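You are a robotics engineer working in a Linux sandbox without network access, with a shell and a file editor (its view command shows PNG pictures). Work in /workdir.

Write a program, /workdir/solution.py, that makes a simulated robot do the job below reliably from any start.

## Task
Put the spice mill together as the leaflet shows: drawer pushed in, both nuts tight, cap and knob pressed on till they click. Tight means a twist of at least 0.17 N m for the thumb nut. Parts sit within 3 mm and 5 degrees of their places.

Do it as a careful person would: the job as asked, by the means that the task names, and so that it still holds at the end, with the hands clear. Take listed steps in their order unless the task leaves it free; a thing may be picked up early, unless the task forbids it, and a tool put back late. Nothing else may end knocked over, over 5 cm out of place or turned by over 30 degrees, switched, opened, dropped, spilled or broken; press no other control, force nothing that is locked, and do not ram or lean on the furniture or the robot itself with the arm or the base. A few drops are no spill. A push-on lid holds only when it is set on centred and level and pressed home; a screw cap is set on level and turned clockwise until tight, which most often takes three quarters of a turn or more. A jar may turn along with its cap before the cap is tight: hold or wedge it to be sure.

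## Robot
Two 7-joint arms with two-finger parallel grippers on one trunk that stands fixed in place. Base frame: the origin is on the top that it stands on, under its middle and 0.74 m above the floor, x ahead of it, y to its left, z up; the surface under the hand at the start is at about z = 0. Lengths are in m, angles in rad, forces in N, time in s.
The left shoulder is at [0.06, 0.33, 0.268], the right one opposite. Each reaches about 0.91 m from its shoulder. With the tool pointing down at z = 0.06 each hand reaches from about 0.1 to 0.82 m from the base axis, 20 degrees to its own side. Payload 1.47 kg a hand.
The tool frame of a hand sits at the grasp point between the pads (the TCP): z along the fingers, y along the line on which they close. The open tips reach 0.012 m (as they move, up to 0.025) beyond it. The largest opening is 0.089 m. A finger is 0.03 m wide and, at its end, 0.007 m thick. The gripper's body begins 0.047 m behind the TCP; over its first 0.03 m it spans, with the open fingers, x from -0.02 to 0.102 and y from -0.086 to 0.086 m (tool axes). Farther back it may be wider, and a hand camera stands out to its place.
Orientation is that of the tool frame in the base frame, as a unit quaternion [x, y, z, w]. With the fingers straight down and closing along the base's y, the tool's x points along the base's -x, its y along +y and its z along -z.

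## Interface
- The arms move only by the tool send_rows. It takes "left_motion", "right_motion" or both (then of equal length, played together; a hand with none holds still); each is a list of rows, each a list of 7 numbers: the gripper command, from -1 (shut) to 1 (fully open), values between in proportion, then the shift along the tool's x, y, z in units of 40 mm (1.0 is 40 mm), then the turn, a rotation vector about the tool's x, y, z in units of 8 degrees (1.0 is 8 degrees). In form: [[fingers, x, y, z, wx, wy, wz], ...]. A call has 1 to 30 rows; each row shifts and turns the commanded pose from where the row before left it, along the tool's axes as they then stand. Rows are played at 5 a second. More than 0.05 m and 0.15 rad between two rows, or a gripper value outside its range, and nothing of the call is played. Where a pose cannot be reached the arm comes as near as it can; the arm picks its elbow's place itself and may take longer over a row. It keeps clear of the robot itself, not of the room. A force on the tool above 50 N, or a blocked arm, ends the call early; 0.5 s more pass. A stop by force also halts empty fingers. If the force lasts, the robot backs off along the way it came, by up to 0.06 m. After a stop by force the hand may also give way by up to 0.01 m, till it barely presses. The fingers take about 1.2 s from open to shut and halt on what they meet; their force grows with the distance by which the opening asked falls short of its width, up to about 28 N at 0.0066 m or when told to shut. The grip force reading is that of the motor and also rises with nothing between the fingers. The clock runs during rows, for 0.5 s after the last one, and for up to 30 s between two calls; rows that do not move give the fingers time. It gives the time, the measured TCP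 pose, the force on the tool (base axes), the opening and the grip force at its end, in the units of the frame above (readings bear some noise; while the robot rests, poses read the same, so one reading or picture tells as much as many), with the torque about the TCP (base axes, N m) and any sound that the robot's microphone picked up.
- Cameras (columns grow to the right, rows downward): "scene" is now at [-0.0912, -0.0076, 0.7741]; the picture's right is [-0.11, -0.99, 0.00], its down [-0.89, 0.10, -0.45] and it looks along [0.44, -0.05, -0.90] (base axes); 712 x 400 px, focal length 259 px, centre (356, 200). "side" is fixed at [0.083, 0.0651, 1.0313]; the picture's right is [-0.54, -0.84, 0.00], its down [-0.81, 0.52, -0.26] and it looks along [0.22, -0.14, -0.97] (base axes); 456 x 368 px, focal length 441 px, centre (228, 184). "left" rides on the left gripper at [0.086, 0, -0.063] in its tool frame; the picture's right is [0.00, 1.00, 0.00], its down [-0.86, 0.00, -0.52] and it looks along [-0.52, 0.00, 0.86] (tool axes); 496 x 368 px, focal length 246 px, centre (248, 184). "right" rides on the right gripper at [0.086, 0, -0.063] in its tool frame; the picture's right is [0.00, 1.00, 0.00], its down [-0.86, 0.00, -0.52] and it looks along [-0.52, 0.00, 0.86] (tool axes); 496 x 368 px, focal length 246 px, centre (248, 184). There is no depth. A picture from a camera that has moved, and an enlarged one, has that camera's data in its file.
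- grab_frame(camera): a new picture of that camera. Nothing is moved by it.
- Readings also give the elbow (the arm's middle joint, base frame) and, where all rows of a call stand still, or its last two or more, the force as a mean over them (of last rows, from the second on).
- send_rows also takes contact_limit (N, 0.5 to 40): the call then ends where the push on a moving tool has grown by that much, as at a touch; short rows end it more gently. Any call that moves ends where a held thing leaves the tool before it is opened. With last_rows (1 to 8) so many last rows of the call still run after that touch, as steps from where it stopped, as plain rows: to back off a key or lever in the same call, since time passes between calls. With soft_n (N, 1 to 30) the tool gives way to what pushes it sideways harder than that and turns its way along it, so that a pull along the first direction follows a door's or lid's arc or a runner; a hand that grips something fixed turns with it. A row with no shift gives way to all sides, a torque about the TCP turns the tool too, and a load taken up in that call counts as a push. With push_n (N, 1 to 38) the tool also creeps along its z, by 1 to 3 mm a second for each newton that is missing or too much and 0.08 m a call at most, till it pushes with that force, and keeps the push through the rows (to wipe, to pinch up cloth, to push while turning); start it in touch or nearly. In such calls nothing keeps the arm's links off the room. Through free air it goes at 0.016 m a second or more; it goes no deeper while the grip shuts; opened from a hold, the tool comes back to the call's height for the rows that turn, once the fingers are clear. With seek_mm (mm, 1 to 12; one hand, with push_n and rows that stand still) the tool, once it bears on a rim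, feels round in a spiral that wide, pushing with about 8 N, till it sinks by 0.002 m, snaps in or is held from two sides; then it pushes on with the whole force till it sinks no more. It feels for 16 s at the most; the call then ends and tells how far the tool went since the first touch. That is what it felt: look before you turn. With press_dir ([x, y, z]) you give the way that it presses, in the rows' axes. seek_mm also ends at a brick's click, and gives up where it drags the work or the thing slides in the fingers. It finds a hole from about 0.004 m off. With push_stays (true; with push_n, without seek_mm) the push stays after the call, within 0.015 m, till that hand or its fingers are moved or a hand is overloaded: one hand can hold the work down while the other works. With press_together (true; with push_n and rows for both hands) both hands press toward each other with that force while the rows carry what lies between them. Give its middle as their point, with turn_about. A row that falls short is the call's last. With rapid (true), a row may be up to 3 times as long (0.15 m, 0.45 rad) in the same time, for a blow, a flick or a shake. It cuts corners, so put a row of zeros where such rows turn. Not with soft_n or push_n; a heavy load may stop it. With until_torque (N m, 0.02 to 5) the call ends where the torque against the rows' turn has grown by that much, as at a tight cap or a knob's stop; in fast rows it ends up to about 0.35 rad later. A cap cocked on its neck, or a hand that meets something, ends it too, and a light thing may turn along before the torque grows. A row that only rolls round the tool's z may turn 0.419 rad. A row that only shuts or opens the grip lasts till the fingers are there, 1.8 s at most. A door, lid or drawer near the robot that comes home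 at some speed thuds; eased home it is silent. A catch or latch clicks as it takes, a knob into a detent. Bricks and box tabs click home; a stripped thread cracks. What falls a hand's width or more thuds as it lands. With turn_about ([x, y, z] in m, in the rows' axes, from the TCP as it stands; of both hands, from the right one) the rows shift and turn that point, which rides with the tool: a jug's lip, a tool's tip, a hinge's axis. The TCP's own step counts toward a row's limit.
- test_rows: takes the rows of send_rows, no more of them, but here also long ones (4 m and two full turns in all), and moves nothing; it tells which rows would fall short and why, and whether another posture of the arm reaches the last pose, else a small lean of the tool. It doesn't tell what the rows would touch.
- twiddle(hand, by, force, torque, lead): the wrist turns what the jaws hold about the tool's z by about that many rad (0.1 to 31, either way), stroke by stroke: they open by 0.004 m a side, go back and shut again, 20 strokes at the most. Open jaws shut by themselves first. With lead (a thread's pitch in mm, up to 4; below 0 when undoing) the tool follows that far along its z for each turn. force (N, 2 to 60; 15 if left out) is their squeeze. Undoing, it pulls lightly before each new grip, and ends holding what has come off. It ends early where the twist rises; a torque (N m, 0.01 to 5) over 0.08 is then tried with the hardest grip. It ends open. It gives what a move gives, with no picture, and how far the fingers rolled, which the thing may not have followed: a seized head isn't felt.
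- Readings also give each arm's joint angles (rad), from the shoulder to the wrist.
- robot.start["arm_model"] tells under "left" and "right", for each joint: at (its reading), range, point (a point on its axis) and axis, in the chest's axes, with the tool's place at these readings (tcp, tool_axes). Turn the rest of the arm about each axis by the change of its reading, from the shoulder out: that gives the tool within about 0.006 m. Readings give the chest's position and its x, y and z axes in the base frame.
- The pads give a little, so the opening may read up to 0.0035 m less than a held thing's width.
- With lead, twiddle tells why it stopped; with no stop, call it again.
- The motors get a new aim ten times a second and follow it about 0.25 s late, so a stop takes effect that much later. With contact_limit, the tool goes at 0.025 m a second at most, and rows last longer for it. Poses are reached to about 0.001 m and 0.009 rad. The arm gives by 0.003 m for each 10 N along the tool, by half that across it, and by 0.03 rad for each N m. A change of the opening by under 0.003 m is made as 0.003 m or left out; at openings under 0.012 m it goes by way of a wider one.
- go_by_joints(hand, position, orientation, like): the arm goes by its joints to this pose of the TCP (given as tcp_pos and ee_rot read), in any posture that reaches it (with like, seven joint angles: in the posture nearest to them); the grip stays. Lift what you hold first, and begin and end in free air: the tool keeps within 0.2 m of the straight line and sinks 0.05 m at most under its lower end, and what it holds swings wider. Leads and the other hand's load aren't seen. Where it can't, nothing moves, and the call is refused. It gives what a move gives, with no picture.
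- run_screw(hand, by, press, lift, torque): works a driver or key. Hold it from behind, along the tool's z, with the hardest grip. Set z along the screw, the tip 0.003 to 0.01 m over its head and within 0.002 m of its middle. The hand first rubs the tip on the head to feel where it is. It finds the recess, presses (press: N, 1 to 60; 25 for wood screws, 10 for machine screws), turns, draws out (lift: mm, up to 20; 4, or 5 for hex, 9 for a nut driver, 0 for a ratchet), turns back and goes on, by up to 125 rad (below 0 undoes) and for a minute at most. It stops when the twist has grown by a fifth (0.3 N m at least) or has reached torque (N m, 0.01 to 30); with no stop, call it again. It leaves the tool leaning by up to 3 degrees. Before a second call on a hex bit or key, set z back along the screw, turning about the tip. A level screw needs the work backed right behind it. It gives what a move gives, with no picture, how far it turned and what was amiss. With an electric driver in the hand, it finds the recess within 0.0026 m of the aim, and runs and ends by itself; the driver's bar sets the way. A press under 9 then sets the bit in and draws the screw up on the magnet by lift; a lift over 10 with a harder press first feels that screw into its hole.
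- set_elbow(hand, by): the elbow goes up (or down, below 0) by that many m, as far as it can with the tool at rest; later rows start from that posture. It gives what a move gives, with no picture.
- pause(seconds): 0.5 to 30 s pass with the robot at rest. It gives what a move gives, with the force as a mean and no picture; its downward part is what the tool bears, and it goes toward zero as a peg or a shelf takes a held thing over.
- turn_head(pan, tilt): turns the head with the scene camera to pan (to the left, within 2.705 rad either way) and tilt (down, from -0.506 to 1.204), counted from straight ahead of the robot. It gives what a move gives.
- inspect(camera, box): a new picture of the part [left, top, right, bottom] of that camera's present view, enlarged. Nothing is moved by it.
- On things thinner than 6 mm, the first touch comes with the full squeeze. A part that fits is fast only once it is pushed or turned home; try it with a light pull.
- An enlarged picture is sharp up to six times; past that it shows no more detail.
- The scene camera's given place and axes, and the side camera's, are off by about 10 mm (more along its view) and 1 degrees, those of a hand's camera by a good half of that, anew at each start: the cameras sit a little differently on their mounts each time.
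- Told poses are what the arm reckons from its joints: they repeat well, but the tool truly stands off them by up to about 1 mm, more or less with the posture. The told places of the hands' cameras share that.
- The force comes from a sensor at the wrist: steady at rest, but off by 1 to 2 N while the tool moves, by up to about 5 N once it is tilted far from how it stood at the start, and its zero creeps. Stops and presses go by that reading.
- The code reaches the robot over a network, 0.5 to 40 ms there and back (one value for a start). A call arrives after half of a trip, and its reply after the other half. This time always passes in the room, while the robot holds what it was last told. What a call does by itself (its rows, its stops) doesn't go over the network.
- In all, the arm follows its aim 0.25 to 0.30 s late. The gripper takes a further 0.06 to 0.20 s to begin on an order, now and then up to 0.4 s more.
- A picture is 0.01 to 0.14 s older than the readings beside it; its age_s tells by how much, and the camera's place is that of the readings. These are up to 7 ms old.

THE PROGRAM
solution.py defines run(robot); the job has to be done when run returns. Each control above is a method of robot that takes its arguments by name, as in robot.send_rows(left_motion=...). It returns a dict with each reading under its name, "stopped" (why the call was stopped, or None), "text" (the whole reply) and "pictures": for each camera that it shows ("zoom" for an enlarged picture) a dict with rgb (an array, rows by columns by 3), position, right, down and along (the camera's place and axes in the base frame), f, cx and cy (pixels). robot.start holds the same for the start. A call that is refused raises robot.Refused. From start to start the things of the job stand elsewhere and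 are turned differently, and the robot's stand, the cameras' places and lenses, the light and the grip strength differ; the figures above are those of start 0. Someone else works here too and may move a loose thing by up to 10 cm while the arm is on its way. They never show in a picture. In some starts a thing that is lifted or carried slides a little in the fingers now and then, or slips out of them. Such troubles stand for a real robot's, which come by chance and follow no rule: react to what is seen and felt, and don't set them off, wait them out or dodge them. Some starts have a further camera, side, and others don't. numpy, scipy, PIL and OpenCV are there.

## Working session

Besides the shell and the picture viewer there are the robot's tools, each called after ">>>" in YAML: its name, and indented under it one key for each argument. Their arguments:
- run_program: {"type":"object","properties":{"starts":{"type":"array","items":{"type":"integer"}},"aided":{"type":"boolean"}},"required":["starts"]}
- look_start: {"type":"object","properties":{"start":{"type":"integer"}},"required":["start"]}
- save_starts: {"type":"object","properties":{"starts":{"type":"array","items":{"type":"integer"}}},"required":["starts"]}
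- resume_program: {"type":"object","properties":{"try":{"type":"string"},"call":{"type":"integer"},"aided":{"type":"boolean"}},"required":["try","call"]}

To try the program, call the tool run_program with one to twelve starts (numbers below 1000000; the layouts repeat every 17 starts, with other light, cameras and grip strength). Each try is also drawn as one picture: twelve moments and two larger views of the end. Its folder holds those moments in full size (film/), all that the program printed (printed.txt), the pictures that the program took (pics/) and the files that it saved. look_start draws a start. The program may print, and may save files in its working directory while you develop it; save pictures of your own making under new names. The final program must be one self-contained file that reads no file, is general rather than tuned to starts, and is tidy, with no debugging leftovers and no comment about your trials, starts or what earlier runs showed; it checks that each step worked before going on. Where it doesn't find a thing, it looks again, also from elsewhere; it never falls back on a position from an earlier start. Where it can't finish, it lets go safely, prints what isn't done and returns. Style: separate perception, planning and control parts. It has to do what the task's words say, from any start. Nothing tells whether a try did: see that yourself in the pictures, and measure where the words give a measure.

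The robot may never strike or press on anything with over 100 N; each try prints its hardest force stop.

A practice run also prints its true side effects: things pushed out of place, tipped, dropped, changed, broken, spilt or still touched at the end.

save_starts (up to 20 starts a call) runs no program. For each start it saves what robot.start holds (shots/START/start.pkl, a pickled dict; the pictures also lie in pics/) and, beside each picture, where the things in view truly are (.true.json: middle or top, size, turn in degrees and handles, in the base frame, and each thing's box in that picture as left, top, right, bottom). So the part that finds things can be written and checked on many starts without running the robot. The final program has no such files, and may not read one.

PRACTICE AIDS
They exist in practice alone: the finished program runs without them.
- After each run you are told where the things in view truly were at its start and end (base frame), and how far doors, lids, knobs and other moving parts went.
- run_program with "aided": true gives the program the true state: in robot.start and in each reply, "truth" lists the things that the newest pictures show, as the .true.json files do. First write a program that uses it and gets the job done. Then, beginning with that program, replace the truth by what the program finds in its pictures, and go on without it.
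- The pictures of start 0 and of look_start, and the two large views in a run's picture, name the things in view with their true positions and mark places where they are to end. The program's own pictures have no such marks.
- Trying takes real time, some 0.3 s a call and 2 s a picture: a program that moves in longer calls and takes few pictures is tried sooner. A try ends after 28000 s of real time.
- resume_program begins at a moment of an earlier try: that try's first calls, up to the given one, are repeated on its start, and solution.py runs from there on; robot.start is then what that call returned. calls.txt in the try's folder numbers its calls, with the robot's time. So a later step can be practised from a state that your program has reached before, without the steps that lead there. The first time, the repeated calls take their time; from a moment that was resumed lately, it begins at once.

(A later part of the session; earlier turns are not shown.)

```bash
cd /workdir; cat src/b_models.py src/k_kinematics.py
```

```text
# ======================================================================================
# Shapes of the things on the table, in mm. Each stands on z = 0 as it does in the mill.
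# ======================================================================================
GREEN, BRASS, RED, BEECH, STEEL, WALNUT, PINE, BOARD, PAPER, ROBOT, TABLE = range(11)
BOARD_TOP = 12 * MM


def case_mesh():
    stud = [(0, 77.9), (2.9, 77.9), (2.9, 90.2), (2.1, 91), (0, 91)]
    return Mesh(block((-80, 80), (-50, 50), (0, 3), GREEN),
                block((-89.6, 89.6), (-59.8, 59.8), (3, 8.9), GREEN),
                block((-82.4, -41.4), (-54.8, 54.8), (10, 68.5), WALNUT),
                block((41.4, 82.4), (-54.8, 54.8), (10, 68.5), WALNUT),
                block((-41.4, 41.4), (-54.8, -46), (48.5, 68.5), WALNUT),
                block((-41.4, 41.4), (46, 54.8), (10, 68.5), WALNUT),
                block((-30, 30), (-55.3, -54.8), (53.8, 64), BRASS),
                squared(cylinder(99, 68.5, 77.9, GREEN, bore=21.35), 99, 87.9, 58.9),
                lathe([(3.9, 51), (13.45, 51), (13.45, 58.2), (4.7, 58.2), (3.9, 57.2)], BRASS),
                *(lathe(stud, STEEL, (x, 0, 0), sides=12) for x in (-74, 74)))


def drawer_mesh():
    side = [(34.8, 0), (40, 0), (40, 88), (36, 96), (34.8, 96)]
    knob = [(0, 0), (3.3, 0), (3.3, 11), (7.1, 11.5), (10.1, 14.5), (10.1, 18.7), (7.1, 22), (0, 22.7)]
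    return Mesh(block((-46.5, 46.5), (-7.6, 0), (0, 42), WALNUT),
                prism(side, 0, 33.6, PINE), prism([(-x, y) for x, y in side[::-1]], 0, 33.6, PINE),
                block((-34.8, 34.8), (90.8, 96), (0, 33.6), PINE),
                block((-34.8, 34.8), (0, 90.8), (0, 4.4), PINE),
                lathe(knob, BRASS, (0, -7.6, 21), -EY, sides=20))


def spindle_mesh():
    body = [(0, 0), (2.5, 0), (3.7, 2), (3.7, 7.4), (17, 7.4), (8.9, 25), (5, 25), (5, 87), (0, 87)]
    return Mesh(lathe(body, STEEL, sides=24), block((-3.5, 3.5), (-3.5, 3.5), (87, 99), STEEL),
                lathe([(0, 99), (3, 99), (3, 108), (2.2, 109), (0, 109)], STEEL, sides=12))


def ring_mesh():
    return Mesh(lathe([(17.5, 0), (20.35, 0), (20.35, 15.8), (27.5, 15.8), (27.5, 24.8), (14.6, 24.8),
                       (12.7, 17)], STEEL))


def hopper_mesh():
    halves = [solid for s in (-1, 1) for solid in (
        block((s * 31, s * 68), (-10.9, 10.9), (0, 5.25), GREEN),
        cylinder(12.6, 0, 5.3, GREEN, (s * 74, 0, 0), bore=3.4, sides=20),
        block((-4.2, 4.2), (s * 10, s * 33), (34, 38.5), GREEN))]
    foot = [(29, 0), (33.8, 0), (33.8, 15.4), (23, 17), (15.9, 17), (15.9, 11), (29, 11)]
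    return Mesh(lathe(foot, GREEN), lathe([(15.9, 17), (21, 17), (38.2, 39.8), (34.7, 39.8)], BRASS),
                cylinder(11.3, 34, 51.5, GREEN, bore=5.3, sides=24), *halves)


def nut_mesh():
    return Mesh(lathe([(0, 12), (3.6, 12), (3.6, 0), (7.85, 0), (7.85, 10.2), (11.7, 10.2), (11.7, 21),
                       (10.5, 22), (0, 22)], BRASS, sides=24))


def wheel_mesh():
    return Mesh(cylinder(16.4, 0, 8, BRASS, bore=6))


def crank_mesh():
    return Mesh(squared(cylinder(11, 0, 11.8, GREEN, bore=1), 1, 3.6, 3.6),
                prism([(7, -6.8), (79, -4.9), (79, 4.9), (7, 6.8)], 0, 5.2, GREEN),
                cylinder(8.9, 0, 5.8, GREEN, (82, 0, 0), sides=24),
                lathe([(0, 5.8), (4, 5.8), (4, 24.5), (3.2, 25.5), (0, 25.5)], STEEL, (82, 0, 0), sides=16))


def cap_mesh():
    return Mesh(lathe([(0, 11), (3.3, 11), (3.6, 0), (10, 0), (10, 16), (0, 16)], RED))


def knob_mesh():
    return Mesh(lathe([(0, 18), (4.2, 18), (4.2, 0), (9.9, 0), (9.9, 19.8), (14.85, 25.2), (14.85, 34.3),
                       (13.3, 37.9), (7, 40), (0, 40)], BEECH))


def board_mesh():
    """The board, with the wooden rest that is fixed to it."""
    return Mesh(prism(rounded((-329.3, 329.3), (-139.6, 139.6), 11.5), 1.8, 11.9, BOARD),
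                cylinder(20, 12, 21.7, BEECH, (-160, 60, 0), bore=4.4))


def leaflet_mesh():
    """The sheet on its stand, from the middle of its lower edge."""
    points, faces, materials = prism([(0, 0), (193, 0), (193, 265)], -210, 210, PAPER)
    return Mesh((points[:, [2, 0, 1]], faces, materials))


# The robot's own parts.
WIDEST = 0.0887


def tip_reach(opening):
    """How far the finger tips stand beyond the TCP: they swing on links."""
    link, pivot = 55 * MM, 9 * MM
    return np.sqrt(link ** 2 - (opening / 2 - pivot) ** 2) - 30 * MM


def finger_boxes(opening):
    """Pads, plates and backs of the fingers in the tool's frame, as ranges of x, y and z."""
    y, tip = opening / 2 / MM, tip_reach(opening) / MM
    return [box for s in (-1, 1) for box in (
        ((-14.7, 14.7), (s * y, s * (y + 2)), (tip - 38.4, tip - 1.2)),
        ((-15.6, 15.6), (s * (y + 2), s * (y + 7)), (tip - 40.4, tip - 0.1)),
        ((-7.5, 7.5), (s * (y + 7), s * (y + 13.9)), (tip - 40.4, tip - 10)))]


def finger_mesh(opening):
    plates = [prism(rounded(xs, zs, 2.9), -max(ys), -min(ys), ROBOT) for xs, ys, zs in finger_boxes(opening)]
    mesh = Mesh(*((points @ turn(np.pi / 2 * EX).T, *rest) for points, *rest in plates))
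    mesh.creases[:] = False
    return mesh


def mast_mesh():
    return Mesh(cylinder(49, 0, 46, ROBOT, sides=12), block((-90, 58), (-32, 32), (46, 108), ROBOT),
                cylinder(19, 0, 420, ROBOT, (-3, 0, 105), axis=(-0.16, 0, 1), sides=8))


def pedestal_mesh():
    return Mesh(cylinder(64, 0, 10, ROBOT, sides=16), cylinder(47, 10, 200, ROBOT, sides=12))


class Kind:
    """A kind of thing. Its lump is the ball (middle and radius in mm) that shows best from afar."""

    def __init__(self, name, mesh, lump, radius, is_round=False, tips=True):
        self.name, self.mesh, self.is_round, self.tips = name, mesh, is_round, tips
        self.lump, self.radius = np.array(lump) * MM, radius * MM
        self.points = np.vstack([mesh.points, mesh.surface(int(mesh.areas.sum() / (4 * MM) ** 2) + 1)[0]])


CUTTING_BOARD = Kind("board", board_mesh(), (0, 0, 12), 140, tips=False)
LEAFLET = Kind("leaflet", leaflet_mesh(), (0, 96, 132), 140, tips=False)
CASE = Kind("case", case_mesh(), (0, 0, 70), 60, tips=False)
DRAWER = Kind("drawer", drawer_mesh(), (0, 44, 20), 42)
SPINDLE = Kind("spindle", spindle_mesh(), (0, 0, 15), 14, is_round=True)
RING = Kind("burr ring", ring_mesh(), (0, 0, 16), 24, is_round=True)
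HOPPER = Kind("hopper", hopper_mesh(), (0, 0, 28), 34)
NUT = Kind("thumb nut", nut_mesh(), (0, 0, 14), 11, is_round=True)
WHEEL = Kind("setting wheel", wheel_mesh(), (0, 0, 4), 15, is_round=True)
CRANK = Kind("crank", crank_mesh(), (0, 0, 6), 11)
CAP = Kind("cap", cap_mesh(), (0, 0, 8), 10, is_round=True)
KNOB = Kind("knob", knob_mesh(), (0, 0, 28), 14, is_round=True)


class Thing:
    """A mesh at a pose."""

    def __init__(self, mesh, pose, kind=None):
        self.mesh, self.pose, self.kind = mesh, pose, kind

    @classmethod
    def of(cls, kind, pose):
        return cls(kind.mesh, pose, kind)

    @property
    def middle(self):
        return self.pose(self.mesh.middle)


def ground(points, things):
    """The height of what bears loose things under each point."""
    height = np.zeros(np.shape(points)[:-1])
    for thing in things:
        if thing.kind in (CUTTING_BOARD, CASE):
            x, y = np.moveaxis((points[..., :2] - thing.pose.p[:2]) @ thing.pose.R[:2, :2], -1, 0) / MM
            if thing.kind is CASE:
                top = (abs(x) < 84) * (abs(y) < 56) * (BOARD_TOP + 78 * MM)
            else:
                top = (abs(x) < 330) * (abs(y) < 140) * BOARD_TOP + (np.hypot(x + 160, y - 60) < 20) * 10 * MM
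            height = np.maximum(height, top)
    return height
# ======================================================================================
# Planning: kinematics
# ======================================================================================
def pointing_down(camera_side, pitch=0.0):
    """Tool axes with the camera toward an azimuth; a positive pitch raises the camera."""
    return turn(camera_side * EZ) @ np.diag([1.0, -1.0, -1.0]) @ turn(pitch * EY)


class Chain:
    """The joints of one arm."""

    def __init__(self, model, chest):
        self.at, self.limits = np.array(model["at"]), np.array(model["range"])
        self.points = chest(model["point"])
        self.axes = np.array([unit(chest.R @ axis) for axis in model["axis"]])
        self.tool = chest * Pose(model["tcp"], orthonormal(np.array(model["tool_axes"]).T))
        self.skews = np.cross(np.eye(3)[None], self.axes[:, None])
        self.squares = self.skews @ self.skews

    def forward(self, joints):
        """The tool's pose, and a point on each joint's axis with that axis."""
        by = (joints - self.at)[:, None, None]
        turns = np.eye(3) + np.sin(by) * self.skews + (1 - np.cos(by)) * self.squares
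        shifts = self.points - np.einsum("ijk,ik->ij", turns, self.points)
        R, p = np.eye(3), np.zeros(3)
        points, axes = np.empty((7, 3)), np.empty((7, 3))
        for i in range(7):
            points[i], axes[i] = R @ self.points[i] + p, R @ self.axes[i]
            p, R = p + R @ shifts[i], R @ turns[i]
        return Pose(p, R) * self.tool, points, axes

    def limbs(self, joints):
        """The links from the shoulder to the gripper, each as its two ends and its radius."""
        tool, points, axes = self.forward(joints)
        shoulder = points[0] - np.sign(points[0, 1]) * 55 * MM * axes[1]
        forearm = points[4] + axes[4] * (axes[4] @ (points[3] - points[4])) * 0.75
        knees = [points[0] - 70 * MM * EZ, shoulder, points[0] + 0.7 * (points[2] - points[0]), points[3], forearm,
                 points[4], points[6] - 70 * MM * tool.R[:, 2], tool([0, 0, -0.13])]
        return list(zip(knees, knees[1:], np.array([56, 56, 58, 58, 52, 52, 45]) * MM))

    def follow(self, pose, joints, swivel=None, margin=0.08):
        """Joint angles near the given ones that reach the pose, or None."""
        weights = np.array([1, 1, 1, 0.3, 0.3, 0.3])
        low, high = self.limits[:, 0] + margin, self.limits[:, 1] - margin
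        for count in range(40):
            tool, points, axes = self.forward(joints)
            error = np.r_[pose.p - tool.p, cv2.Rodrigues(pose.R @ tool.R.T)[0].ravel()] * weights
            jacobian = np.hstack([np.cross(axes, tool.p - points), axes]).T * weights[:, None]
            inverse = jacobian.T @ np.linalg.inv(jacobian @ jacobian.T + 1e-5 * np.eye(6))
            step = inverse @ error
            if swivel is not None and count < 25:
                step += (np.eye(7) - inverse @ jacobian)[2] * (swivel - joints[2])
            moved = np.clip(joints + step * min(1, 0.4 / max(np.abs(step).max(), 1e-9)), low, high)
            joints, change = moved, np.abs(moved - joints).max()
            if change < 2e-3:
                break
        return joints if norm(error) < 1.5 * MM else None

    def solve(self, pose):
        """Joint angles with the elbow up that reach the pose, or None."""
        wrist = pose.p - 0.2 * pose.R[:, 2]
        swing = azimuth(wrist - self.points[0]) * self.axes[0, 2]
        seed = np.array([swing, -0.3, 0, 2.1, 0, 1.2, 0])
        tool, _, axes = self.forward(seed)
        side = turn_between(pose.R[:, 2], tool.R[:, 2]) @ pose.R[:, 0]
        seed[6] = np.clip(np.arctan2(np.cross(tool.R[:, 0], side) @ axes[6], tool.R[:, 0] @ side), -2.9, 2.9)
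        return self.follow(pose, seed, swivel=0.0)


def limb(start, end, radius):
    """A thing that stands for one link of an arm."""
    return Thing(Mesh(cylinder(radius / MM, -0.6 * radius / MM, (norm(end - start) + 0.6 * radius) / MM, ROBOT, sides=8)),
                 Pose(start, turn_between(EZ, end - start + 1e-9 * EZ)))
```

```bash
cd /workdir; cat src/c_views.py src/d_finding.py
```

```text
# ======================================================================================
# Perception: pictures, and fitting shapes to their edges
# ======================================================================================
class Camera:
    """What is known of one camera: how it sits off its told place, and its colour cast."""

    def __init__(self, shift, lean):
        self.doubt = np.repeat([shift, lean], 3)
        self.correction = np.zeros(6)
        self.cast = np.ones(3, np.float32)


class View:
    """A picture with its camera, and the parts of the robot that may stand in it."""

    def __init__(self, camera, told, focal, centre, rgb, body):
        self.camera, self.told, self.focal, self.centre = camera, told, focal, centre
        self.rgb, self.body = rgb, body

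    @classmethod
    def of(cls, camera, tiles, body):
        """One view from rows of enlarged pictures that adjoin."""
        rgb, first = np.vstack([np.hstack([tile["rgb"] for tile in row]) for row in tiles]), tiles[0][0]
        told = Pose(first["position"], orthonormal(np.array([first[k] for k in ("right", "down", "along")]).T))
        return cls(camera, told, float(first["f"]), np.array([first["cx"], first["cy"]]) - 0.5, rgb, body)

    @property
    def pose(self):
        return self.told * Pose().stepped(self.camera.correction)

    def project(self, points):
        seen = self.pose.local(points)
        return seen[..., :2] / np.maximum(seen[..., 2:], 1e-3) * self.focal + self.centre

    def contains(self, pixels, border=0):
        size = np.array(self.rgb.shape[1::-1])
        return ((pixels >= border) & (pixels <= size - 1 - border)).all(-1)

    def pixel_at(self, point):
        return max(self.pose.local(point)[2], 0.02) / self.focal

    def around(self, points, margin, pixel):
        """The part of this view that shows the points, with pixels no finer than asked; or None."""
        corners = self.project((np.reshape(points, (-1, 1, 3)) + CUBE * margin * 0.7).reshape(-1, 3))
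        size = np.array(self.rgb.shape[1::-1])
        low, high = (np.clip(c, 0, size).astype(int) for c in (corners.min(0), corners.max(0)))
        scale = min(1.0, self.pixel_at(np.reshape(points, (-1, 3)).mean(0)) / pixel)
        if (high - low).min() * scale < 12:
            return None
        rgb = self.rgb[low[1]:high[1], low[0]:high[0]].astype(np.float32)
        rgb = cv2.resize(rgb, None, fx=scale, fy=scale, interpolation=cv2.INTER_AREA)
        return View(self.camera, self.told, self.focal * scale, (self.centre - low + 0.5) * scale - 0.5, rgb, self.body)

    def tones(self):
        """The picture in a scale that makes edges alike in light and shade."""
        return cv2.GaussianBlur(np.sqrt(self.rgb.astype(np.float32) / 255), (0, 0), 0.8)

    def edges(self):
        """The strength of the edge at each pixel, and the direction across it."""
        gx, gy = (cv2.Sobel(self.tones, -1, *order, scale=1 / 8) for order in ((1, 0), (0, 1)))
        xx, xy, yy = dots(gx, gx), dots(gx, gy), dots(gy, gy)
        return np.clip((np.sqrt(xx + yy) - 0.006) / 0.02, 0, 1), np.arctan2(2 * xy, xx - yy) / 2

    def near_edge(self):
        return cv2.dilate((self.edges()[0] > 0.5).astype(np.uint8), np.ones((5, 5)))

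    def read(self, layer, points):
        """What a layer of the picture's size holds at the points, and which of them are in the picture."""
        pixels = np.rint(self.project(points)).astype(int)
        inside = self.contains(pixels)
        return layer[pixels[:, 1] * inside, pixels[:, 0] * inside].astype(np.float32), inside

    def meets(self, points, things):
        """For the rays to the points: how far behind them a known thing is met, and its material."""
        eye = self.pose.p
        distances = np.linalg.norm(points - eye, axis=1)
        rays = (points - eye) / distances[:, None]
        lengths, materials = np.full(len(rays), np.inf), np.full(len(rays), -1)
        for thing in things:
            met, material = thing.mesh.cast(thing.pose.local(eye), rays @ thing.pose.R)
            materials[met < lengths] = material[met < lengths]
            lengths = np.minimum(lengths, met)
        return lengths - distances, materials

    def shows(self, points, things):
        return self.contains(self.project(points), 3) & (self.meets(points, [*things, *self.body])[0] > -1.5 * MM)

    def nearest_edges(self, points, tangents, reach):
        """Offsets in pixels to the edges next to the points, their strength, and pixels per metre of shift."""
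        pixels, pose = self.project(points), self.pose
        along = self.project(points + 0.01 * tangents) - pixels
        along /= np.linalg.norm(along, axis=1, keepdims=True) + 1e-12
        across = along[:, ::-1] * [-1, 1]
        steps = np.arange(-reach - 2, reach + 3)
        line = pixels[:, None] + across[:, None] * steps[:, None]
        profile = sum(cv2.remap(self.tones, (line + along[:, None] * aside).astype(np.float32), None,
                                cv2.INTER_LINEAR, borderMode=cv2.BORDER_REPLICATE) for aside in (-1.5, 0, 1.5)) / 3
        slope = np.linalg.norm(profile[:, 2:] - profile[:, :-2], axis=2) / 2
        peaks = (slope[:, 1:-1] >= slope[:, :-2]) & (slope[:, 1:-1] > slope[:, 2:])
        merit = peaks * np.minimum(slope[:, 1:-1], 0.04) * np.exp(-0.5 * (steps[2:-2] / (0.6 * reach)) ** 2)
        best, rows = merit.argmax(1), np.arange(len(points))
        a, b, c = (slope[rows, best + k] for k in range(3))
        offsets = steps[2:-2][best] + np.clip(0.5 * (a - c) / np.minimum(a - 2 * b + c, -1e-9), -0.5, 0.5)
        strength = np.clip((b - 0.005) / 0.015, 0, 1) * (merit.max(1) > 0)
        seen = pose.local(points)
        rates = np.c_[across, -dots(across, seen[:, :2]) / seen[:, 2]] * self.focal / seen[:, 2:]
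        return offsets, strength, rates @ pose.R.T


def edge_evidence(view, thing, others, reach, count=220):
    """The thing's edges that a view shows: places, lengths, and what nearest_edges tells of them."""
    points, tangents, lengths = thing.mesh.outline(thing.pose.local(view.pose.p), count)
    points, tangents = thing.pose(points), tangents @ thing.pose.R.T
    shown = view.shows(points, others)
    if not shown.any():
        return None
    return points[shown], lengths[shown], *view.nearest_edges(points[shown], tangents[shown], reach)


def edge_equations(view, thing, others, reach, shake):
    """Normal equations for the step of the thing's pose that brings its edges onto those in the view."""
    evidence = edge_evidence(view, thing, others, reach)
    if evidence is None:
        return np.zeros((6, 6)), np.zeros(6)
    points, lengths, offsets, strength, rates = evidence
    spread = max(0.35 * reach, 0.2 * MM / view.pixel_at(thing.middle))
    weights = strength * lengths / (6 * MM) / (1 + (offsets / spread) ** 2) ** 2 / spread ** 2
    jacobian = np.c_[rates, cross(points - thing.pose.p, rates)]
    H, b = jacobian.T @ (jacobian * weights[:, None]), jacobian.T @ (weights * offsets)
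    softened = np.linalg.inv(np.eye(6) + H * np.repeat([shake, 2 * shake], 3) ** 2)
    return softened @ H, softened @ b


def stages(doubt):
    """Pixel sizes and reaches that close in on edges which are off by up to the doubt."""
    pixels = [p * MM for p in (4, 2, 1, 0.5) if p * MM < doubt / 2]
    return [(pixel, (5, 4, 3)) for pixel in pixels] + [(0.25 * MM, (4, 3, 3, 2))]


def adjust(sightings, others, doubt, cameras=()):
    """Move things, and the given cameras on their mounts, till the edges agree with the views.

    A sighting is a thing, its views, the doubts of its pose (six numbers or a covariance) and how far
    the cameras may shake against it.
    """
    expected = [thing.pose for thing, *_ in sightings]
    doubts = [sighting[2] for sighting in sightings] + [camera.doubt for camera in cameras]
    prior = block_diag(*(np.linalg.inv(d if np.ndim(d) == 2 else np.diag(np.square(d))) for d in doubts))
    slots = np.eye(len(prior)).reshape(-1, 6, len(prior))
    for pixel, reaches in stages(doubt):
        crops = [[view.around(thing.pose(thing.mesh.corners), 10 * pixel + 2 * MM, pixel) for view in views]
                 for thing, views, *_ in sightings]
        for reach in reaches:
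            moved = [pose.step_to(thing.pose) for pose, (thing, *_) in zip(expected, sightings)]
            H, b = prior.copy(), -prior @ np.concatenate(moved + [camera.correction for camera in cameras])
            for k, (thing, _, _, shake) in enumerate(sightings):
                for view in filter(None, crops[k]):
                    h, g = edge_equations(view, thing, [t for t in others if t is not thing], reach, shake)
                    slot = slots[k]
                    if view.camera in cameras:
                        R, arm = view.pose.R, thing.pose.p - view.pose.p
                        carried = np.block([[R, cross(R.T, arm).T], [np.zeros((3, 3)), R]])
                        slot = slot - carried @ slots[len(sightings) + cameras.index(view.camera)]
                    H, b = H + slot.T @ h @ slot, b + slot.T @ g
            steps = np.linalg.solve(H, b).reshape(-1, 6)
            for (thing, *_), step in zip(sightings, steps):
                thing.pose = thing.pose.stepped(step)
            for camera, step in zip(cameras, steps[len(sightings):]):
                camera.correction = camera.correction + step


def agreement(thing, views, others, pixel=0.5 * MM):
    """The share of the thing's visible edges that the views bear out, and the length of these edges."""
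    found = total = 0.0
    for view in filter(None, (v.around(thing.pose(thing.mesh.corners), 6 * MM, pixel) for v in views)):
        evidence = edge_evidence(view, thing, [t for t in others if t is not thing], 3)
        if evidence:
            _, lengths, offsets, strength, _ = evidence
            found += lengths @ (strength * np.exp(-0.5 * (offsets / 1.2) ** 2))
            total += lengths.sum()
    return found / max(total, 1e-9), total
# ======================================================================================
# Perception: finding things by their colours and edges
# ======================================================================================
# Each material from shade to gleam, and how widely its red and its yellow tint spread.
PALETTE = {
    GREEN: ((0.04, 0.04), [(8, 13, 7), (33, 43, 34), (63, 78, 68), (91, 106, 95), (128, 138, 131), (165, 168, 165)]),
    BRASS: ((0.06, 0.30), [(46, 21, 0), (87, 54, 4), (141, 102, 12), (185, 145, 35), (236, 205, 75), (255, 250, 170)]),
    RED: ((0.25, 0.10), [(51, 6, 2), (95, 12, 6), (155, 45, 38), (185, 72, 64), (215, 110, 100)]),
    BEECH: ((0.05, 0.12), [(50, 19, 3), (85, 43, 12), (130, 77, 35), (162, 105, 64), (188, 130, 88), (215, 155, 115)]),
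    STEEL: ((0.04, 0.05), [(26, 21, 14), (51, 44, 35), (77, 71, 63), (105, 101, 98), (140, 137, 136), (230, 230, 230)]),
    WALNUT: ((0.11, 0.14), [(4, 2, 1), (24, 9, 2), (48, 22, 7), (63, 33, 12), (82, 48, 22)]),
    PINE: ((0.04, 0.10), [(43, 22, 3), (70, 45, 14), (94, 68, 31), (120, 90, 49), (160, 128, 85), (204, 173, 128)]),
    BOARD: ((0.02, 0.03), [(45, 35, 21), (80, 66, 47), (112, 96, 75), (145, 126, 101), (205, 181, 149)]),
    PAPER: ((0.03, 0.04), [(125, 123, 113), (190, 188, 178), (255, 255, 250)]),
    ROBOT: ((0.05, 0.06), [(12, 11, 11), (45, 42, 44), (75, 70, 74)]),
    TABLE: ((0.06, 0.08), [(25, 12, 5), (61, 35, 17), (80, 53, 32), (104, 76, 56), (126, 99, 81), (151, 127, 112)]),
}
BOARD_TINT = np.array([1.152, 1.0, 0.798])
COLOUR_LOW, COLOUR_STEP, COLOUR_BINS = np.array([-0.7, -0.5, 2.3]), np.array([0.025, 0.025, 0.14]), (100, 110, 26)
DIRECTIONS = 8
EYES = np.array([heading(2.399963 * k) * np.sqrt(1 - z * z) + z * EZ
                 for k, z in enumerate(np.linspace(-0.998, 0.998, 400))])
TABLE_X, TABLE_Y = (-0.08, 0.70), (-0.62, 0.62)


def colour_bins(rgb):
    r, g, b = np.moveaxis(np.log(np.maximum(rgb, 0) + 10), -1, 0)
    bins = np.rint((np.stack([r - g, g - b, g], -1) - COLOUR_LOW) / COLOUR_STEP).astype(int)
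    return np.ravel_multi_index(np.moveaxis(bins, -1, 0), COLOUR_BINS, mode="clip")


@functools.cache
def colour_table():
    """For each colour and material a vote, from -1 (some other material) to 1 (this one)."""
    likely = []
    for spread, shades in PALETTE.values():
        path = np.vstack([np.linspace(a, b, 20) for a, b in zip(shades, shades[1:])])
        counts = np.bincount(colour_bins(path), minlength=np.prod(COLOUR_BINS)).reshape(COLOUR_BINS) / len(path)
        blur = np.r_[spread, 0.22] / COLOUR_STEP
        likely.append((gaussian_filter(counts, blur) + 0.2 * gaussian_filter(counts, blur + [3, 4, 1])).ravel())
    likely = np.array(likely, np.float32).T
    common = likely * [1 if m in (TABLE, BOARD) else 0 if m in (PAPER, ROBOT) else 0.25 for m in PALETTE]
    rivals = np.stack([np.delete(common, m, 1).max(1) for m in PALETTE], 1)
    return np.clip(np.log((likely + 1e-6) / (rivals + 1e-6)) / 2, -1, 1).astype(np.float32)


def colour_votes(view, rgb):
    return colour_table()[colour_bins(rgb / view.camera.cast)]


def explains(behind, material):
    """Whether a known thing's material accounts for a vote for the other material."""
    return (behind == material) | (behind == PAPER) | (behind == ROBOT) & np.isin(material, (STEEL, GREEN, PAPER))


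def balance_colours(views, board, others):
    """Learn each camera's colour cast from the board."""
    points = board.pose(board.mesh.patches(EZ, 600)[0])
    for camera in {view.camera for view in views}:
        seen = np.vstack([view.read(view.rgb, points[view.shows(points, others)])[0]
                          for view in views if view.camera is camera])
        if len(seen) > 50:
            camera.cast = (np.median((seen + 1) / (seen[:, 1:2] + 1), 0) / BOARD_TINT).astype(np.float32)


class Clues:
    """A piece of a view as layers: edges by their direction, then the votes for each material."""

    def __init__(self, view, others, slack):
        self.view = view
        strength, angle = view.edges()
        edges = strength[..., None] * np.cos(angle[..., None] - np.arange(DIRECTIONS) * np.pi / DIRECTIONS) ** 6
        if slack:
            edges = cv2.GaussianBlur(cv2.dilate(edges, np.ones((2 * slack + 1,) * 2)), (0, 0), slack)
        votes = colour_votes(view, cv2.GaussianBlur(view.rgb, (0, 0), 0.6))
        height, width = angle.shape
        v, u = np.mgrid[1:height + 2:3, 1:width + 2:3].reshape(2, -1)
        ahead = np.c_[(np.c_[u, v] - view.centre) / view.focal, np.ones(len(u))]
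        behind, material = view.meets(view.pose(ahead), [*others, *view.body])
        depth = 1 + behind / np.linalg.norm(ahead, axis=1)
        cell = np.arange(height)[:, None] // 3 * len(set(u)) + np.arange(width) // 3
        explained = explains(material[cell, None], np.arange(len(PALETTE)))
        layers = np.dstack([edges - 0.35, np.where(explained, np.minimum(votes, 0), votes)])
        self.layers = np.pad(layers.astype(np.float32), ((1, 1), (1, 1), (0, 0)))
        self.depth = np.pad(depth[cell], 1).astype(np.float32)

    def score(self, kind, turns, lumps):
        """How well the thing is borne out, for each turn (first index) and each place of its lump."""
        view, centre = self.view, lumps.mean(1)
        toward = np.einsum("mi,mij->mj", view.pose.p - centre, turns)
        points, tangents, layer, weight = map(np.array, zip(*(template(kind, k) for k in (toward @ EYES.T).argmax(1))))
        points = points @ turns.transpose(0, 2, 1) + centre[:, None]
        pixels = view.project(points)
        along = view.project(points + tangents @ turns.transpose(0, 2, 1)) - pixels
        direction = np.rint(np.arctan2(along[..., 0], -along[..., 1]) * DIRECTIONS / np.pi).astype(int) % DIRECTIONS
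        layer = np.where(layer < 0, direction, layer + DIRECTIONS)
        shifts = view.project(lumps) - view.project(centre)[:, None]
        height, width, count = self.layers.shape
        u, v = (np.clip((pixels[:, None, :, k] + shifts[:, :, None, k] + 1.5).astype(np.int32), 0, size - 1)
                for k, size in enumerate((width, height)))
        cell = v * width + u
        shown = self.depth.ravel()[cell] > view.pose.local(points)[:, None, :, 2] - 0.3 * kind.radius
        return np.einsum("mkn,mn->mk", self.layers.ravel()[cell * count + layer[:, None]] * shown, weight)


@functools.cache
def template(kind, eye):
    """Points on the edges and the surface of a thing as one of the EYES sees them, about its lump."""
    eye = kind.lump + EYES[eye] * (0.3 + kind.radius)
    edge, tangents, lengths = kind.mesh.outline(eye, 130)
    face, materials, areas = kind.mesh.patches(eye, 60)
    rows = np.zeros((150, 8), np.float32)
    found = np.r_[np.c_[face - kind.lump, 0 * face, materials, areas / (0.7 * kind.radius)],
                  np.c_[edge - kind.lump, 0.1 * tangents, -np.ones(len(edge)), lengths]][:len(rows)]
    rows[:len(found)] = found
    return rows[:, :3], rows[:, 3:6], rows[:, 6].astype(np.int32), rows[:, 7]


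@functools.cache
def turns_of(kind, widest):
    """The ways in which a thing may lie, tilted by up to the widest angle."""
    step = max(0.3 * kind.radius / np.linalg.norm(kind.mesh.points - kind.lump, axis=1).max(), 6 * DEG)
    spins = [0] if kind.is_round else np.linspace(0, 2 * np.pi, int(2 * np.pi / step), endpoint=False)
    lean = np.pi / 2 / np.ceil(np.pi / 2 / step) if kind.is_round else 18 * DEG
    return np.array([turn(tilt * heading(way)) @ turn(spin * EZ)
                     for tilt in np.arange(0, widest + 0.01, lean)
                     for way in np.linspace(0, 2 * np.pi, int(2 * np.pi * np.sin(tilt) / lean + 1), endpoint=False)
                     for spin in spins], np.float32)


def likely_spots(kind, views, others, count, xs=TABLE_X, ys=TABLE_Y):
    """Places where the views show the colours of the thing's lump, the best first."""
    def smooth(values, width=2):
        return gaussian_filter(values.reshape(cells.shape[:2]), width, mode="constant").ravel()

    step = kind.radius / 3.5
    cells = np.stack(np.meshgrid(np.arange(*xs, step), np.arange(*ys, step), [0.0], indexing="ij"), -1)[:, :, 0]
    cells[..., 2] = ground(cells, others) + kind.lump[2]
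    points, total = cells.reshape(-1, 3), 0
    materials = np.unique(kind.mesh.materials[np.linalg.norm(kind.mesh.points[kind.mesh.faces].mean(1) - kind.lump,
                                                             axis=1) < 2 * kind.radius])
    for view in views:
        rgb, inside = view.read(view.rgb, points)
        votes = np.maximum(colour_votes(view, rgb)[:, materials].max(1), -0.3) * inside
        lit = np.flatnonzero(votes > 0)
        behind, material = view.meets(points[lit], [*others, *view.body])
        votes[lit[(behind < 0) | explains(material[:, None], materials).any(1)]] = 0
        edged = view.read(view.near_edge, points)[0] if kind.tips else np.ones(len(points))
        total = total + (smooth(votes) - 0.8 * smooth(np.maximum(votes, 0), 7)) * np.minimum(smooth(edged) / 0.3, 1)
    spots = []
    while len(spots) < count and total.max() > 0:
        spots.append(points[total.argmax()])
        total[np.linalg.norm(points[:, :2] - spots[-1][:2], axis=1) < 1.1 * kind.radius] = 0
    return spots


def clues_about(points, margin, pixel, views, others, slack):
    return [Clues(piece, others, slack) for view in views if (piece := view.around(points, margin, pixel))]


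def guesses_at(kind, spot, views, others, widest, count):
    """The poses about a spot that the views bear out best, each with its score; no two alike."""
    reach = np.linalg.norm(kind.mesh.points - kind.lump, axis=1).max()
    clues = clues_about(spot, 1.3 * (reach + 0.6 * kind.radius), kind.radius / 13, views, others, 1)
    shifts = np.array([(x, y, 0) for x in range(-3, 4) for y in range(-3, 4)]) * 0.2 * kind.radius
    feet = kind.points[np.linspace(0, len(kind.points) - 1, 120).astype(int)] - kind.lump
    turns, best = turns_of(kind, widest), []
    for some in np.array_split(turns, len(turns) // 100 + 1):
        lumps = np.tile(spot * [1, 1, 0] + shifts, (len(some), 1, 1))
        points = lumps[:, :, None] + (feet @ some.transpose(0, 2, 1))[:, None]
        lumps[..., 2] = (ground(points if kind.tips else lumps[:, :, None], others) - points[..., 2]).max(2)
        scores = sum((clue.score(kind, some, lumps) for clue in clues), np.zeros(lumps.shape[:2]))
        best += [(score.max(), Pose(lump[score.argmax()] - R @ kind.lump, R))
                 for score, lump, R in zip(scores, lumps, some)]
    guesses, axes = [], slice(2 if kind.is_round else 0, 3)
    for score, pose in sorted(best, key=lambda guess: -guess[0]):
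        if all(dots(pose.R.T[axes], other.R.T[axes]).min() < np.cos(35 * DEG) for _, other in guesses):
            guesses.append((score, pose))
            if len(guesses) == count:
                break
    return guesses


def loose_doubt(kind, shift, angle):
    """Doubts of a pose that may be off by so much; what cannot tip stays level on its ground."""
    return np.repeat([shift, angle], 3) if kind.tips else np.array([shift, shift, 1e-4, 5e-4, 5e-4, angle])


def merit(thing, views, others):
    """The score of a fitted thing, less what it floats over or sinks into the ground."""
    kind, points = thing.kind, thing.pose(thing.kind.points)
    clues = clues_about(thing.pose(thing.mesh.corners), 5 * MM, kind.radius / 30, views, others, 0)
    score = sum(clue.score(kind, thing.pose.R[None], thing.pose(kind.lump)[None, None])[0, 0] for clue in clues)
    gap = abs(np.percentile(points[:, 2] - ground(points, others), 1)) if kind.tips else 0
    return score / kind.radius - max(gap / MM - 2, 0) * 0.3 * len(clues)


def clashes(thing, others):
    """Whether the thing's lump lies where some other thing is."""
    lump = thing.pose(thing.kind.lump)
    return any(np.linalg.norm(other.kind.points - other.pose.local(lump), axis=1).min() < 0.25 * thing.kind.radius
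               for other in others if other.kind and other.kind.tips)


def find(kind, views, others, spots, widest=np.pi, count=6):
    """Fitted things of a kind at the spots, with their merit, the best first."""
    guesses = [guess for spot in spots for guess in guesses_at(kind, spot, views, others, widest * kind.tips, 4)]
    found = []
    for _, pose in sorted(guesses, key=lambda guess: -guess[0])[:count]:
        thing = Thing.of(kind, pose if kind.tips else level(pose.p * [1, 1, 0] + BOARD_TOP * (kind is CASE) * EZ, pose.yaw))
        adjust([(thing, views, loose_doubt(kind, 0.3 * kind.radius, 0.2), 0.5 * MM)], others, 0.25 * kind.radius)
        if not clashes(thing, others):
            found.append((merit(thing, views, others), thing))
    return sorted(found, key=lambda entry: -entry[0])
```

```bash
cd /workdir; cat dev/common.py dev/vis.py dev/boot.py dev/surv.py dev/e11.py dev/hand0.py dev/mk.sh
```

```text
import sys, json, pickle, glob, time, os
import numpy as np, cv2
from scipy.spatial.transform import Rotation
np.set_printoptions(precision=3,suppress=True,linewidth=170)
def load(*names):
    for n in names: exec(compile(open('/workdir/src/'+n).read(),n,'exec'),globals())
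def pic(path):
    d=json.load(open(path.replace('.png','.json')))
    d={k:(np.array(v) if isinstance(v,list) else v) for k,v in d.items()}
    d['rgb']=cv2.imread(path)[:,:,::-1].copy(); return d
def sheet(ims,out,cols=3,w=520):
    ims=[cv2.resize(i,(w,int(i.shape[0]*w/i.shape[1])),interpolation=cv2.INTER_AREA if i.shape[1]>w else cv2.INTER_CUBIC) for i in ims]
    h=max(i.shape[0] for i in ims); rows=(len(ims)+cols-1)//cols
    M=np.zeros((rows*h,cols*w,3),np.uint8)
    for k,i in enumerate(ims): M[(k//cols)*h:(k//cols)*h+i.shape[0],(k%cols)*w:(k%cols+1)*w]=i
    cv2.imwrite(out,M[:,:,::-1])
def ds(l): return pickle.load(open(glob.glob(f'/workdir/runs/02[34]_start{34+l}/data.pkl')[0],'rb'))
def mos(z): return np.vstack([np.hstack([t['rgb'] for t in row]) for row in z])
import os
os.environ['OPENBLAS_NUM_THREADS']='1'
import common
common.load(*sorted(f for f in os.listdir('/workdir/src') if f[0] in '0abcdefk' and f.endswith('.py')))
from common import *
cv2.setNumThreads(1)
def views(l):
    D,T=ds(l); cams={'scene':Camera(.01,.017),'left':Camera(.005,.01),'right':Camera(.005,.01)}; V=[]
    for t,s,p,o,z in D:
        body=[] if p is None else [Thing(finger_mesh(o),Pose(*p))]
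        v=View.of(cams[s],z if isinstance(z,list) else [[z]],body); v.tag=t; v.side=s; V.append(v)
    return cams,V,T
def draw(v,things,k=1,gamma=.7,count=700,col=(255,0,255)):
    im=cv2.resize((255*np.clip(v.rgb.astype(np.float32)/255.,0,1)**gamma).astype(np.uint8),None,fx=k,fy=k,interpolation=cv2.INTER_CUBIC)
    for t in things:
        P=t.mesh.outline(t.pose.local(v.pose.p),count)[0]; P=t.pose(P)
        if len(P)==0: continue
        P=P[v.meets(P,[o for o in things if o is not t])[0]>-.0015]
        for p in np.clip(v.project(P),-9999,9999): cv2.circle(im,(int(((p[0]+.5)*k-.5)*16),int(((p[1]+.5)*k-.5)*16)),14,col,-1,cv2.LINE_AA,4)
    return im
def tru(T,name): return [t for t in T if name in t['name']]
FLAT=lambda s,a: [s,s,1e-4,5e-4,5e-4,a]
from vis import *
out={}
for l in map(int,sys.argv[1:]):
    t0=time.time(); cams,V,T=views(l); t=tru(T,'case')[0]
    case=Thing(case_mesh(),level([*t['centre'][:2],.012],t['yaw']*DEG)); t=tru(T,'board')[0]
    board=Thing(board_mesh(),level([*t['centre'][:2],0],t['yaw']*DEG)); t=tru(T,'leaflet')[0]
    leaf=Thing(leaflet_mesh(),level([*t['centre'][:2],0],t['yaw']*DEG)*Pose([0,-.0965,0]))
    fing=[]
    for v in V:
        if v.tag=='fingers': fing.append((v.body[0],[v],[1e-6]*6,.05*MM)); v.body=[]
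    wide=[v for v in V if v.tag in('head','survey')]
    S=[(case,[v for v in V if v.tag in('case','head','survey')],FLAT(.01,.05),.6*MM),(board,wide,FLAT(.01,.05),.6*MM)]
    adjust(S,[case,board],.02,list(cams.values())); c1={k:c.correction for k,c in cams.items()}
    adjust(fing,[],.005,[cams['left'],cams['right']])
    for f in fing: pass
    adjust(S+fing,[case,board],.003,list(cams.values()))
    print(l,'d',*[np.r_[(cams[k].correction-c1[k])[:3]*1000].round(1) for k in('left','right')],end=' ')
    tc=np.array(tru(T,'case')[0]['centre']); tb=np.array(tru(T,'board')[0]['centre'])
    print(l,'case',(case.pose.p-tc)[:2]*1000,round(case.pose.yaw/DEG,1),'board',(board.pose.p-tb)[:2]*1000,round(board.pose.yaw/DEG,1),'agree',np.round([agreement(case,[v for v in V if v.tag=='case'],[])[0],agreement(board,wide,[case])[0],*[agreement(f[0],f[1],[],.25*MM)[0] for f in fing]],2),round(time.time()-t0,1))
    out[l]=({k:c.correction for k,c in cams.items()},[(t.pose.p,t.pose.R) for t in(case,board,leaf)])
    if len(sys.argv)==2:
        for k,c in cams.items(): print(k,c.correction[:3]*1000,c.correction[3:]/DEG)
        sheet([draw(wide[0],[case,board,leaf],count=1500)[:,400:1700],draw(wide[1],[case,board,leaf],count=1500),draw(fing[2][1][0],[fing[2][0]],2,.5),draw(fing[3][1][0],[fing[3][0]],2,.5)],'/workdir/pics/m.png',2,900)
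if len(out)==17: pickle.dump(out,open('boot.pkl','wb'))
from dims import *
import io, contextlib
st=pickle.load(open('/workdir/shots/0/start.pkl','rb')); CH={s:Chain(st['arm_model'][s],Pose([0,0,.268])) for s in('left','right')}
STAT=[Thing(mast_mesh(),Pose())]+[Thing(pedestal_mesh(),Pose([.06,y,0])) for y in(.33,-.33)]
KIND={'mill drawer':DRAWER,'cone spindle':SPINDLE,'burr ring':RING,'mill hopper':HOPPER,'thumb nut':NUT,'setting wheel':WHEEL,'mill crank':CRANK,'spindle cap':CAP,'crank knob':KNOB,'spice mill case':CASE,'spice mill board':CUTTING_BOARD,'spice mill leaflet':LEAFLET}
def bodies(l,V):
    for v,(t,s,p,o,z) in zip(V,ds(l)[0]):
        P={k:Pose([.30,g*.46,.38],pointing_down(0)) for k,g in(('left',1),('right',-1))}
        if p is not None: P[s]=Pose(*p)
        if t in('head','survey'): v.body=v.body+[limb(*x) for k in P for x in CH[k].limbs(CH[k].solve(P[k]))[:5]]
def judge(th,T):
    c=[t for t in T if KIND[t['name']] is th.kind]
    if not c: return 0,0,0
    t=min(c,key=lambda t:norm(th.middle-t['centre']))
    return norm(th.middle-t['centre'])*1000,abs(th.pose.tilt/DEG-t['tilt']),0 if th.kind.is_round else abs(wrap(th.pose.yaw-t['yaw']*DEG,np.pi if th.kind is HOPPER else 2*np.pi))/DEG
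def run(l,pic=False):
    t0=time.time(); cams,V,T=views(l); bodies(l,V); wide=[v for v in V if v.tag in('head','survey')]; things=list(STAT); txt=f'{l:2d}'
    def one(kind,n,widest=np.pi,vs=wide):
        nonlocal txt; t1=time.time()
        f=find(kind,vs,things,likely_spots(kind,wide,things,n),widest)
        if not f: txt+=f' {kind.name[-4:]}:NONE'; return
        m,th=f[0]; e=judge(th,T); a=agreement(th,vs,things)[0]; bad=e[0]>(4 if kind.tips else 25) or e[1]>12 or e[2]>5
        far=[x for x,o in f[1:] if norm(o.middle-th.middle)>kind.radius*1.5]
        txt+=f' {kind.name[-4:]}:{m:.0f}/{max(far,default=0):.0f},{a:.2f}'+(f'[BAD {e[0]:.0f} {e[1]:.0f} {e[2]:.0f}]' if bad else '')+(f'({time.time()-t1:.0f}s)' if time.time()-t1>3 else ''); things.append(th); return th
    b=one(CUTTING_BOARD,3); balance_colours(wide,b,things[:3]); lf=one(LEAFLET,3); c=one(CASE,2)
    cams2=pickle.load(open('boot.pkl','rb'))[l][0]
    for k in cams: cams[k].correction=cams2[k]
    for th in(b,lf,c): adjust([(th,wide,loose_doubt(th.kind,.02,.05),.6*MM)],things,.02)
    txt+=' |%.1f %.1f %.1f|'%tuple(judge(th,T)[0] for th in(b,lf,c))
    for kind,n,w in((HOPPER,2,.4),(DRAWER,3,.4),(CRANK,5,.4),(RING,3,np.pi),(SPINDLE,4,1.9),(WHEEL,4,np.pi/2),(NUT,4,np.pi),(NUT,3,np.pi),(CAP,2,np.pi),(KNOB,8,np.pi)): one(kind,n,w)
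    print(txt,round(time.time()-t0),flush=True)
    if pic: sheet([draw(wide[0],things[3:])[:,450:1700],*[draw(v,things[3:]) for v in wide[1:]]],'/workdir/pics/m.png',2,1000)
if __name__=='__main__':
    for l in map(int,sys.argv[1:]): run(l,len(sys.argv)==2)
def run(robot):
    H={s:Hand(robot,s) for s in('left','right')}; D=[]; T={}
    def note(r):
        for t in r.get('truth',[]): T[(t['name'],round(t['centre'][0],2),round(t['centre'][1],2))]=t
    note(robot.start); case=[t for t in T.values() if 'case' in t['name']][0]['centre']
    park={s:Pose([.30,g*.46,.38],pointing_down(0)) for s,g in(('left',1),('right',-1))}
    for s in H: H[s].go(park[s])
    robot.turn_head(pan=0,tilt=1.12)
    def tiles(cam,xs,ys,w,h):
        out=[]
        for y in ys:
            row=[]
            for x in xs: r=robot.inspect(camera=cam,box=[x,y,x+w,y+h]); note(r); row.append(r['pictures']['zoom'])
            out.append(row)
        return out
    D.append(('head','scene',None,None,tiles('scene',(89,267,445),(100,200,),178,100)))
    for s,g in(('left',1),('right',-1)):
        h=H[s]; h.go(Pose([.40,g*.2,.38],pointing_down(0,8*DEG))); D.append(('survey',s,h.pose,h.op,tiles(s,(0,248),(0,184),248,184)))
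        out=azimuth(np.array(case)-h.chain.points[0]); c=np.array([*case[:2],.07])
        for az,pitch in((0,-10),(100,25),(110,-12),(0,28),(-100,25),(-110,-12)):
            Rm=pointing_down(out+az*DEG,pitch*DEG); P=Pose(c-Rm@[-0.5165,0,0.8563]*.33-Rm@[.086,0,-.063],Rm)
            try: h.go(P)
            except (AssertionError,robot.Refused) as e: log('skip',s,az,pitch,str(e)[:100]); continue
            D.append(('case',s,h.pose,h.op,h.shot(c,.105)['pictures']['zoom']))
        h.go(Pose([case[0]-.03,case[1]+g*.2,.24],pointing_down(g*90*DEG,0)))
        for w,box in((WIDEST,[100,170,396,368]),(.03,[148,170,348,318])):
            h.grip(w); D.append(('fingers',s,h.pose,h.op,robot.inspect(camera=s,box=box)['pictures']['zoom']))
        h.grip(WIDEST)
        h.go(Pose([.27,g*.08,.3],pointing_down(g*40*DEG,-20*DEG))); D.append(('mast',s,h.pose,h.op,robot.grab_frame(camera=s)['pictures'][s]))
        h.go(park[s])
    pickle.dump(([(t,s,None if p is None else (p.p,p.R),o,z) for t,s,p,o,z in D],list(T.values())),open('data.pkl','wb'))
import builtins, pickle, time
_log=open("log.txt","w")
def log(*a): builtins.print(*a,file=_log,flush=True)
np.set_printoptions(precision=2,suppress=True,linewidth=200)
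WIDEST=0.0887
class Hand:
    def __init__(s,robot,side):
        s.robot,s.side=robot,side
        s.chain=Chain(pickle.load(open('/workdir/shots/0/start.pkl','rb'))['arm_model'][side],Pose([0,0,0.268]))
        s.read(robot.start); s.aim=s.pose; s.g=-1.0 if s.gf>8 else 2*s.op/WIDEST-1; s.g=min(1,s.g); s.ref=s.pose
    def read(s,r):
        s.r=r; k=s.side
        if 'heard' in r.get('text',''): log('   HEARD',repr(r.get('heard')),r['time'])
        s.pose=Pose(r[k+'_tcp_pos'],Rotation.from_quat(r[k+'_ee_rot']).as_matrix()); s.F=np.array(r[k+'_force']); s.M=np.array(r[k+'_moment'])
        s.op=r[k+'_opening']; s.q=np.array(r[k+'_joint angles']); s.gf=r[k+'_grip_force']; return r
    def rep(s,tag,ref=None):
        if ref is not None: s.ref=ref
        e=s.ref.step_to(s.pose)
        known=('left_','right_','chest','head','time','text','pictures','stopped','truth','left ','right ')
        extra=[l for l in s.r['text'].split('\n') if not l.startswith(known) and l.strip()]
        log(s.side[0],tag,'e',np.round(e[:3]*1000,1),np.round(e[3:]/DEG,1),'F',s.F,'M',s.M,'op',round(s.op*1000,1),s.gf,'t',s.r['time'],(s.r['stopped'] or '')[:60],'|'.join(extra)[:260])
    def rows(s,target,step=0.045,astep=0.14):
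        d=s.aim.step_to(target); n=max(1,int(np.ceil(max(norm(d[:3])/step,norm(d[3:])/astep))))
        P=[s.aim.toward(target,k/n) for k in range(n+1)]
        return [[float(x) for x in (s.g,*(a.local(b.p)/0.04),*(turn_vector(a.R.T@b.R)/(8*DEG)))] for a,b in zip(P,P[1:])]
    def send(s,rows,**k): return s.read(s.robot.send_rows(**{s.side+'_motion':rows},**k))
    def move(s,target,tag=None,step=0.045,astep=0.14,still=0,**k):
        rows=s.rows(target,step,astep)+[[s.g,0,0,0,0,0,0]]*still
        for i in range(0,len(rows),30):
            r=s.send(rows[i:i+30],**k)
            if r['stopped']: break
        s.aim=s.pose if r['stopped'] or 'push_n' in k or 'soft_n' in k else target
        if tag: s.rep(tag)
        return r
    def go(s,target):
        q=s.chain.solve(target); assert q is not None,target.p
        s.read(s.robot.go_by_joints(hand=s.side,position=[float(x) for x in target.p],orientation=[float(x) for x in Rotation.from_matrix(target.R).as_quat()],like=[float(x) for x in q])); s.aim=target
    def grip(s,w,tag=None):
        s.g=float(np.clip(2*w/WIDEST-1,-1,1)); s.send([[s.g,0,0,0,0,0,0]]*1)
        if w==0: s.send([[s.g,0,0,0,0,0,0]]*2)
        if tag: s.rep(tag)
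    def weigh(s,tag): s.read(s.robot.pause(seconds=1)); s.rep(tag)
    def shot(s,P,half):
        C=s.pose([0.086,0,-0.063]); d=(np.array(P)-C)@s.pose.R; z=d@[-0.5165,0,0.8563]; f=245.9
        u=248+f*d[1]/z; v=184+f*(d@[-0.8563,0,-0.5165])/z; h=f*half/z
        box=[int(np.clip(u-h*1.35,0,490)),int(np.clip(v-h,0,360)),int(np.clip(u+h*1.35,5,496)),int(np.clip(v+h,5,368))]
        r=s.robot.inspect(camera=s.side,box=box); return r
def truth(robot,*names):
    r=robot.grab_frame(camera='scene')
    for t in r.get('truth',[]):
        if any(n in t['name'] for n in names): log('   TRUE',{k:v for k,v in t.items() if k not in('box','size')})
def grasp(point,w,side,pitch=0.0,dx=0.0):
    """tool pose whose finger tips (at opening w) are centred on point"""
    R=pointing_down(side,pitch); return Pose(np.array(point)-R[:,2]*tip_reach(w)-R[:,0]*dx,R)
def pick(H,part,G,w,tag,extra=0.016,high=0.3):
    T=part*G; H.go(Pose([*T.p[:2],high],T.R)); H.grip(min(WIDEST,w+extra)); H.go(T.raised(0.08)); H.weigh('empty'); H.move(T.raised(0.02)); H.ref=T; H.move(T,'at '+tag,contact_limit=4)
    H.grip(0,'shut'); H.move(T.raised(0.08)); H.weigh('lifted'); H.move(Pose([*T.p[:2],high],T.R))
CASE=level([.3799,-.030,.012],-90*DEG)
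#!/bin/bash
cd /workdir; cat src/0_head.py src/a_geometry.py src/k_kinematics.py dev/hand0.py dev/$1.py > solution.py
```

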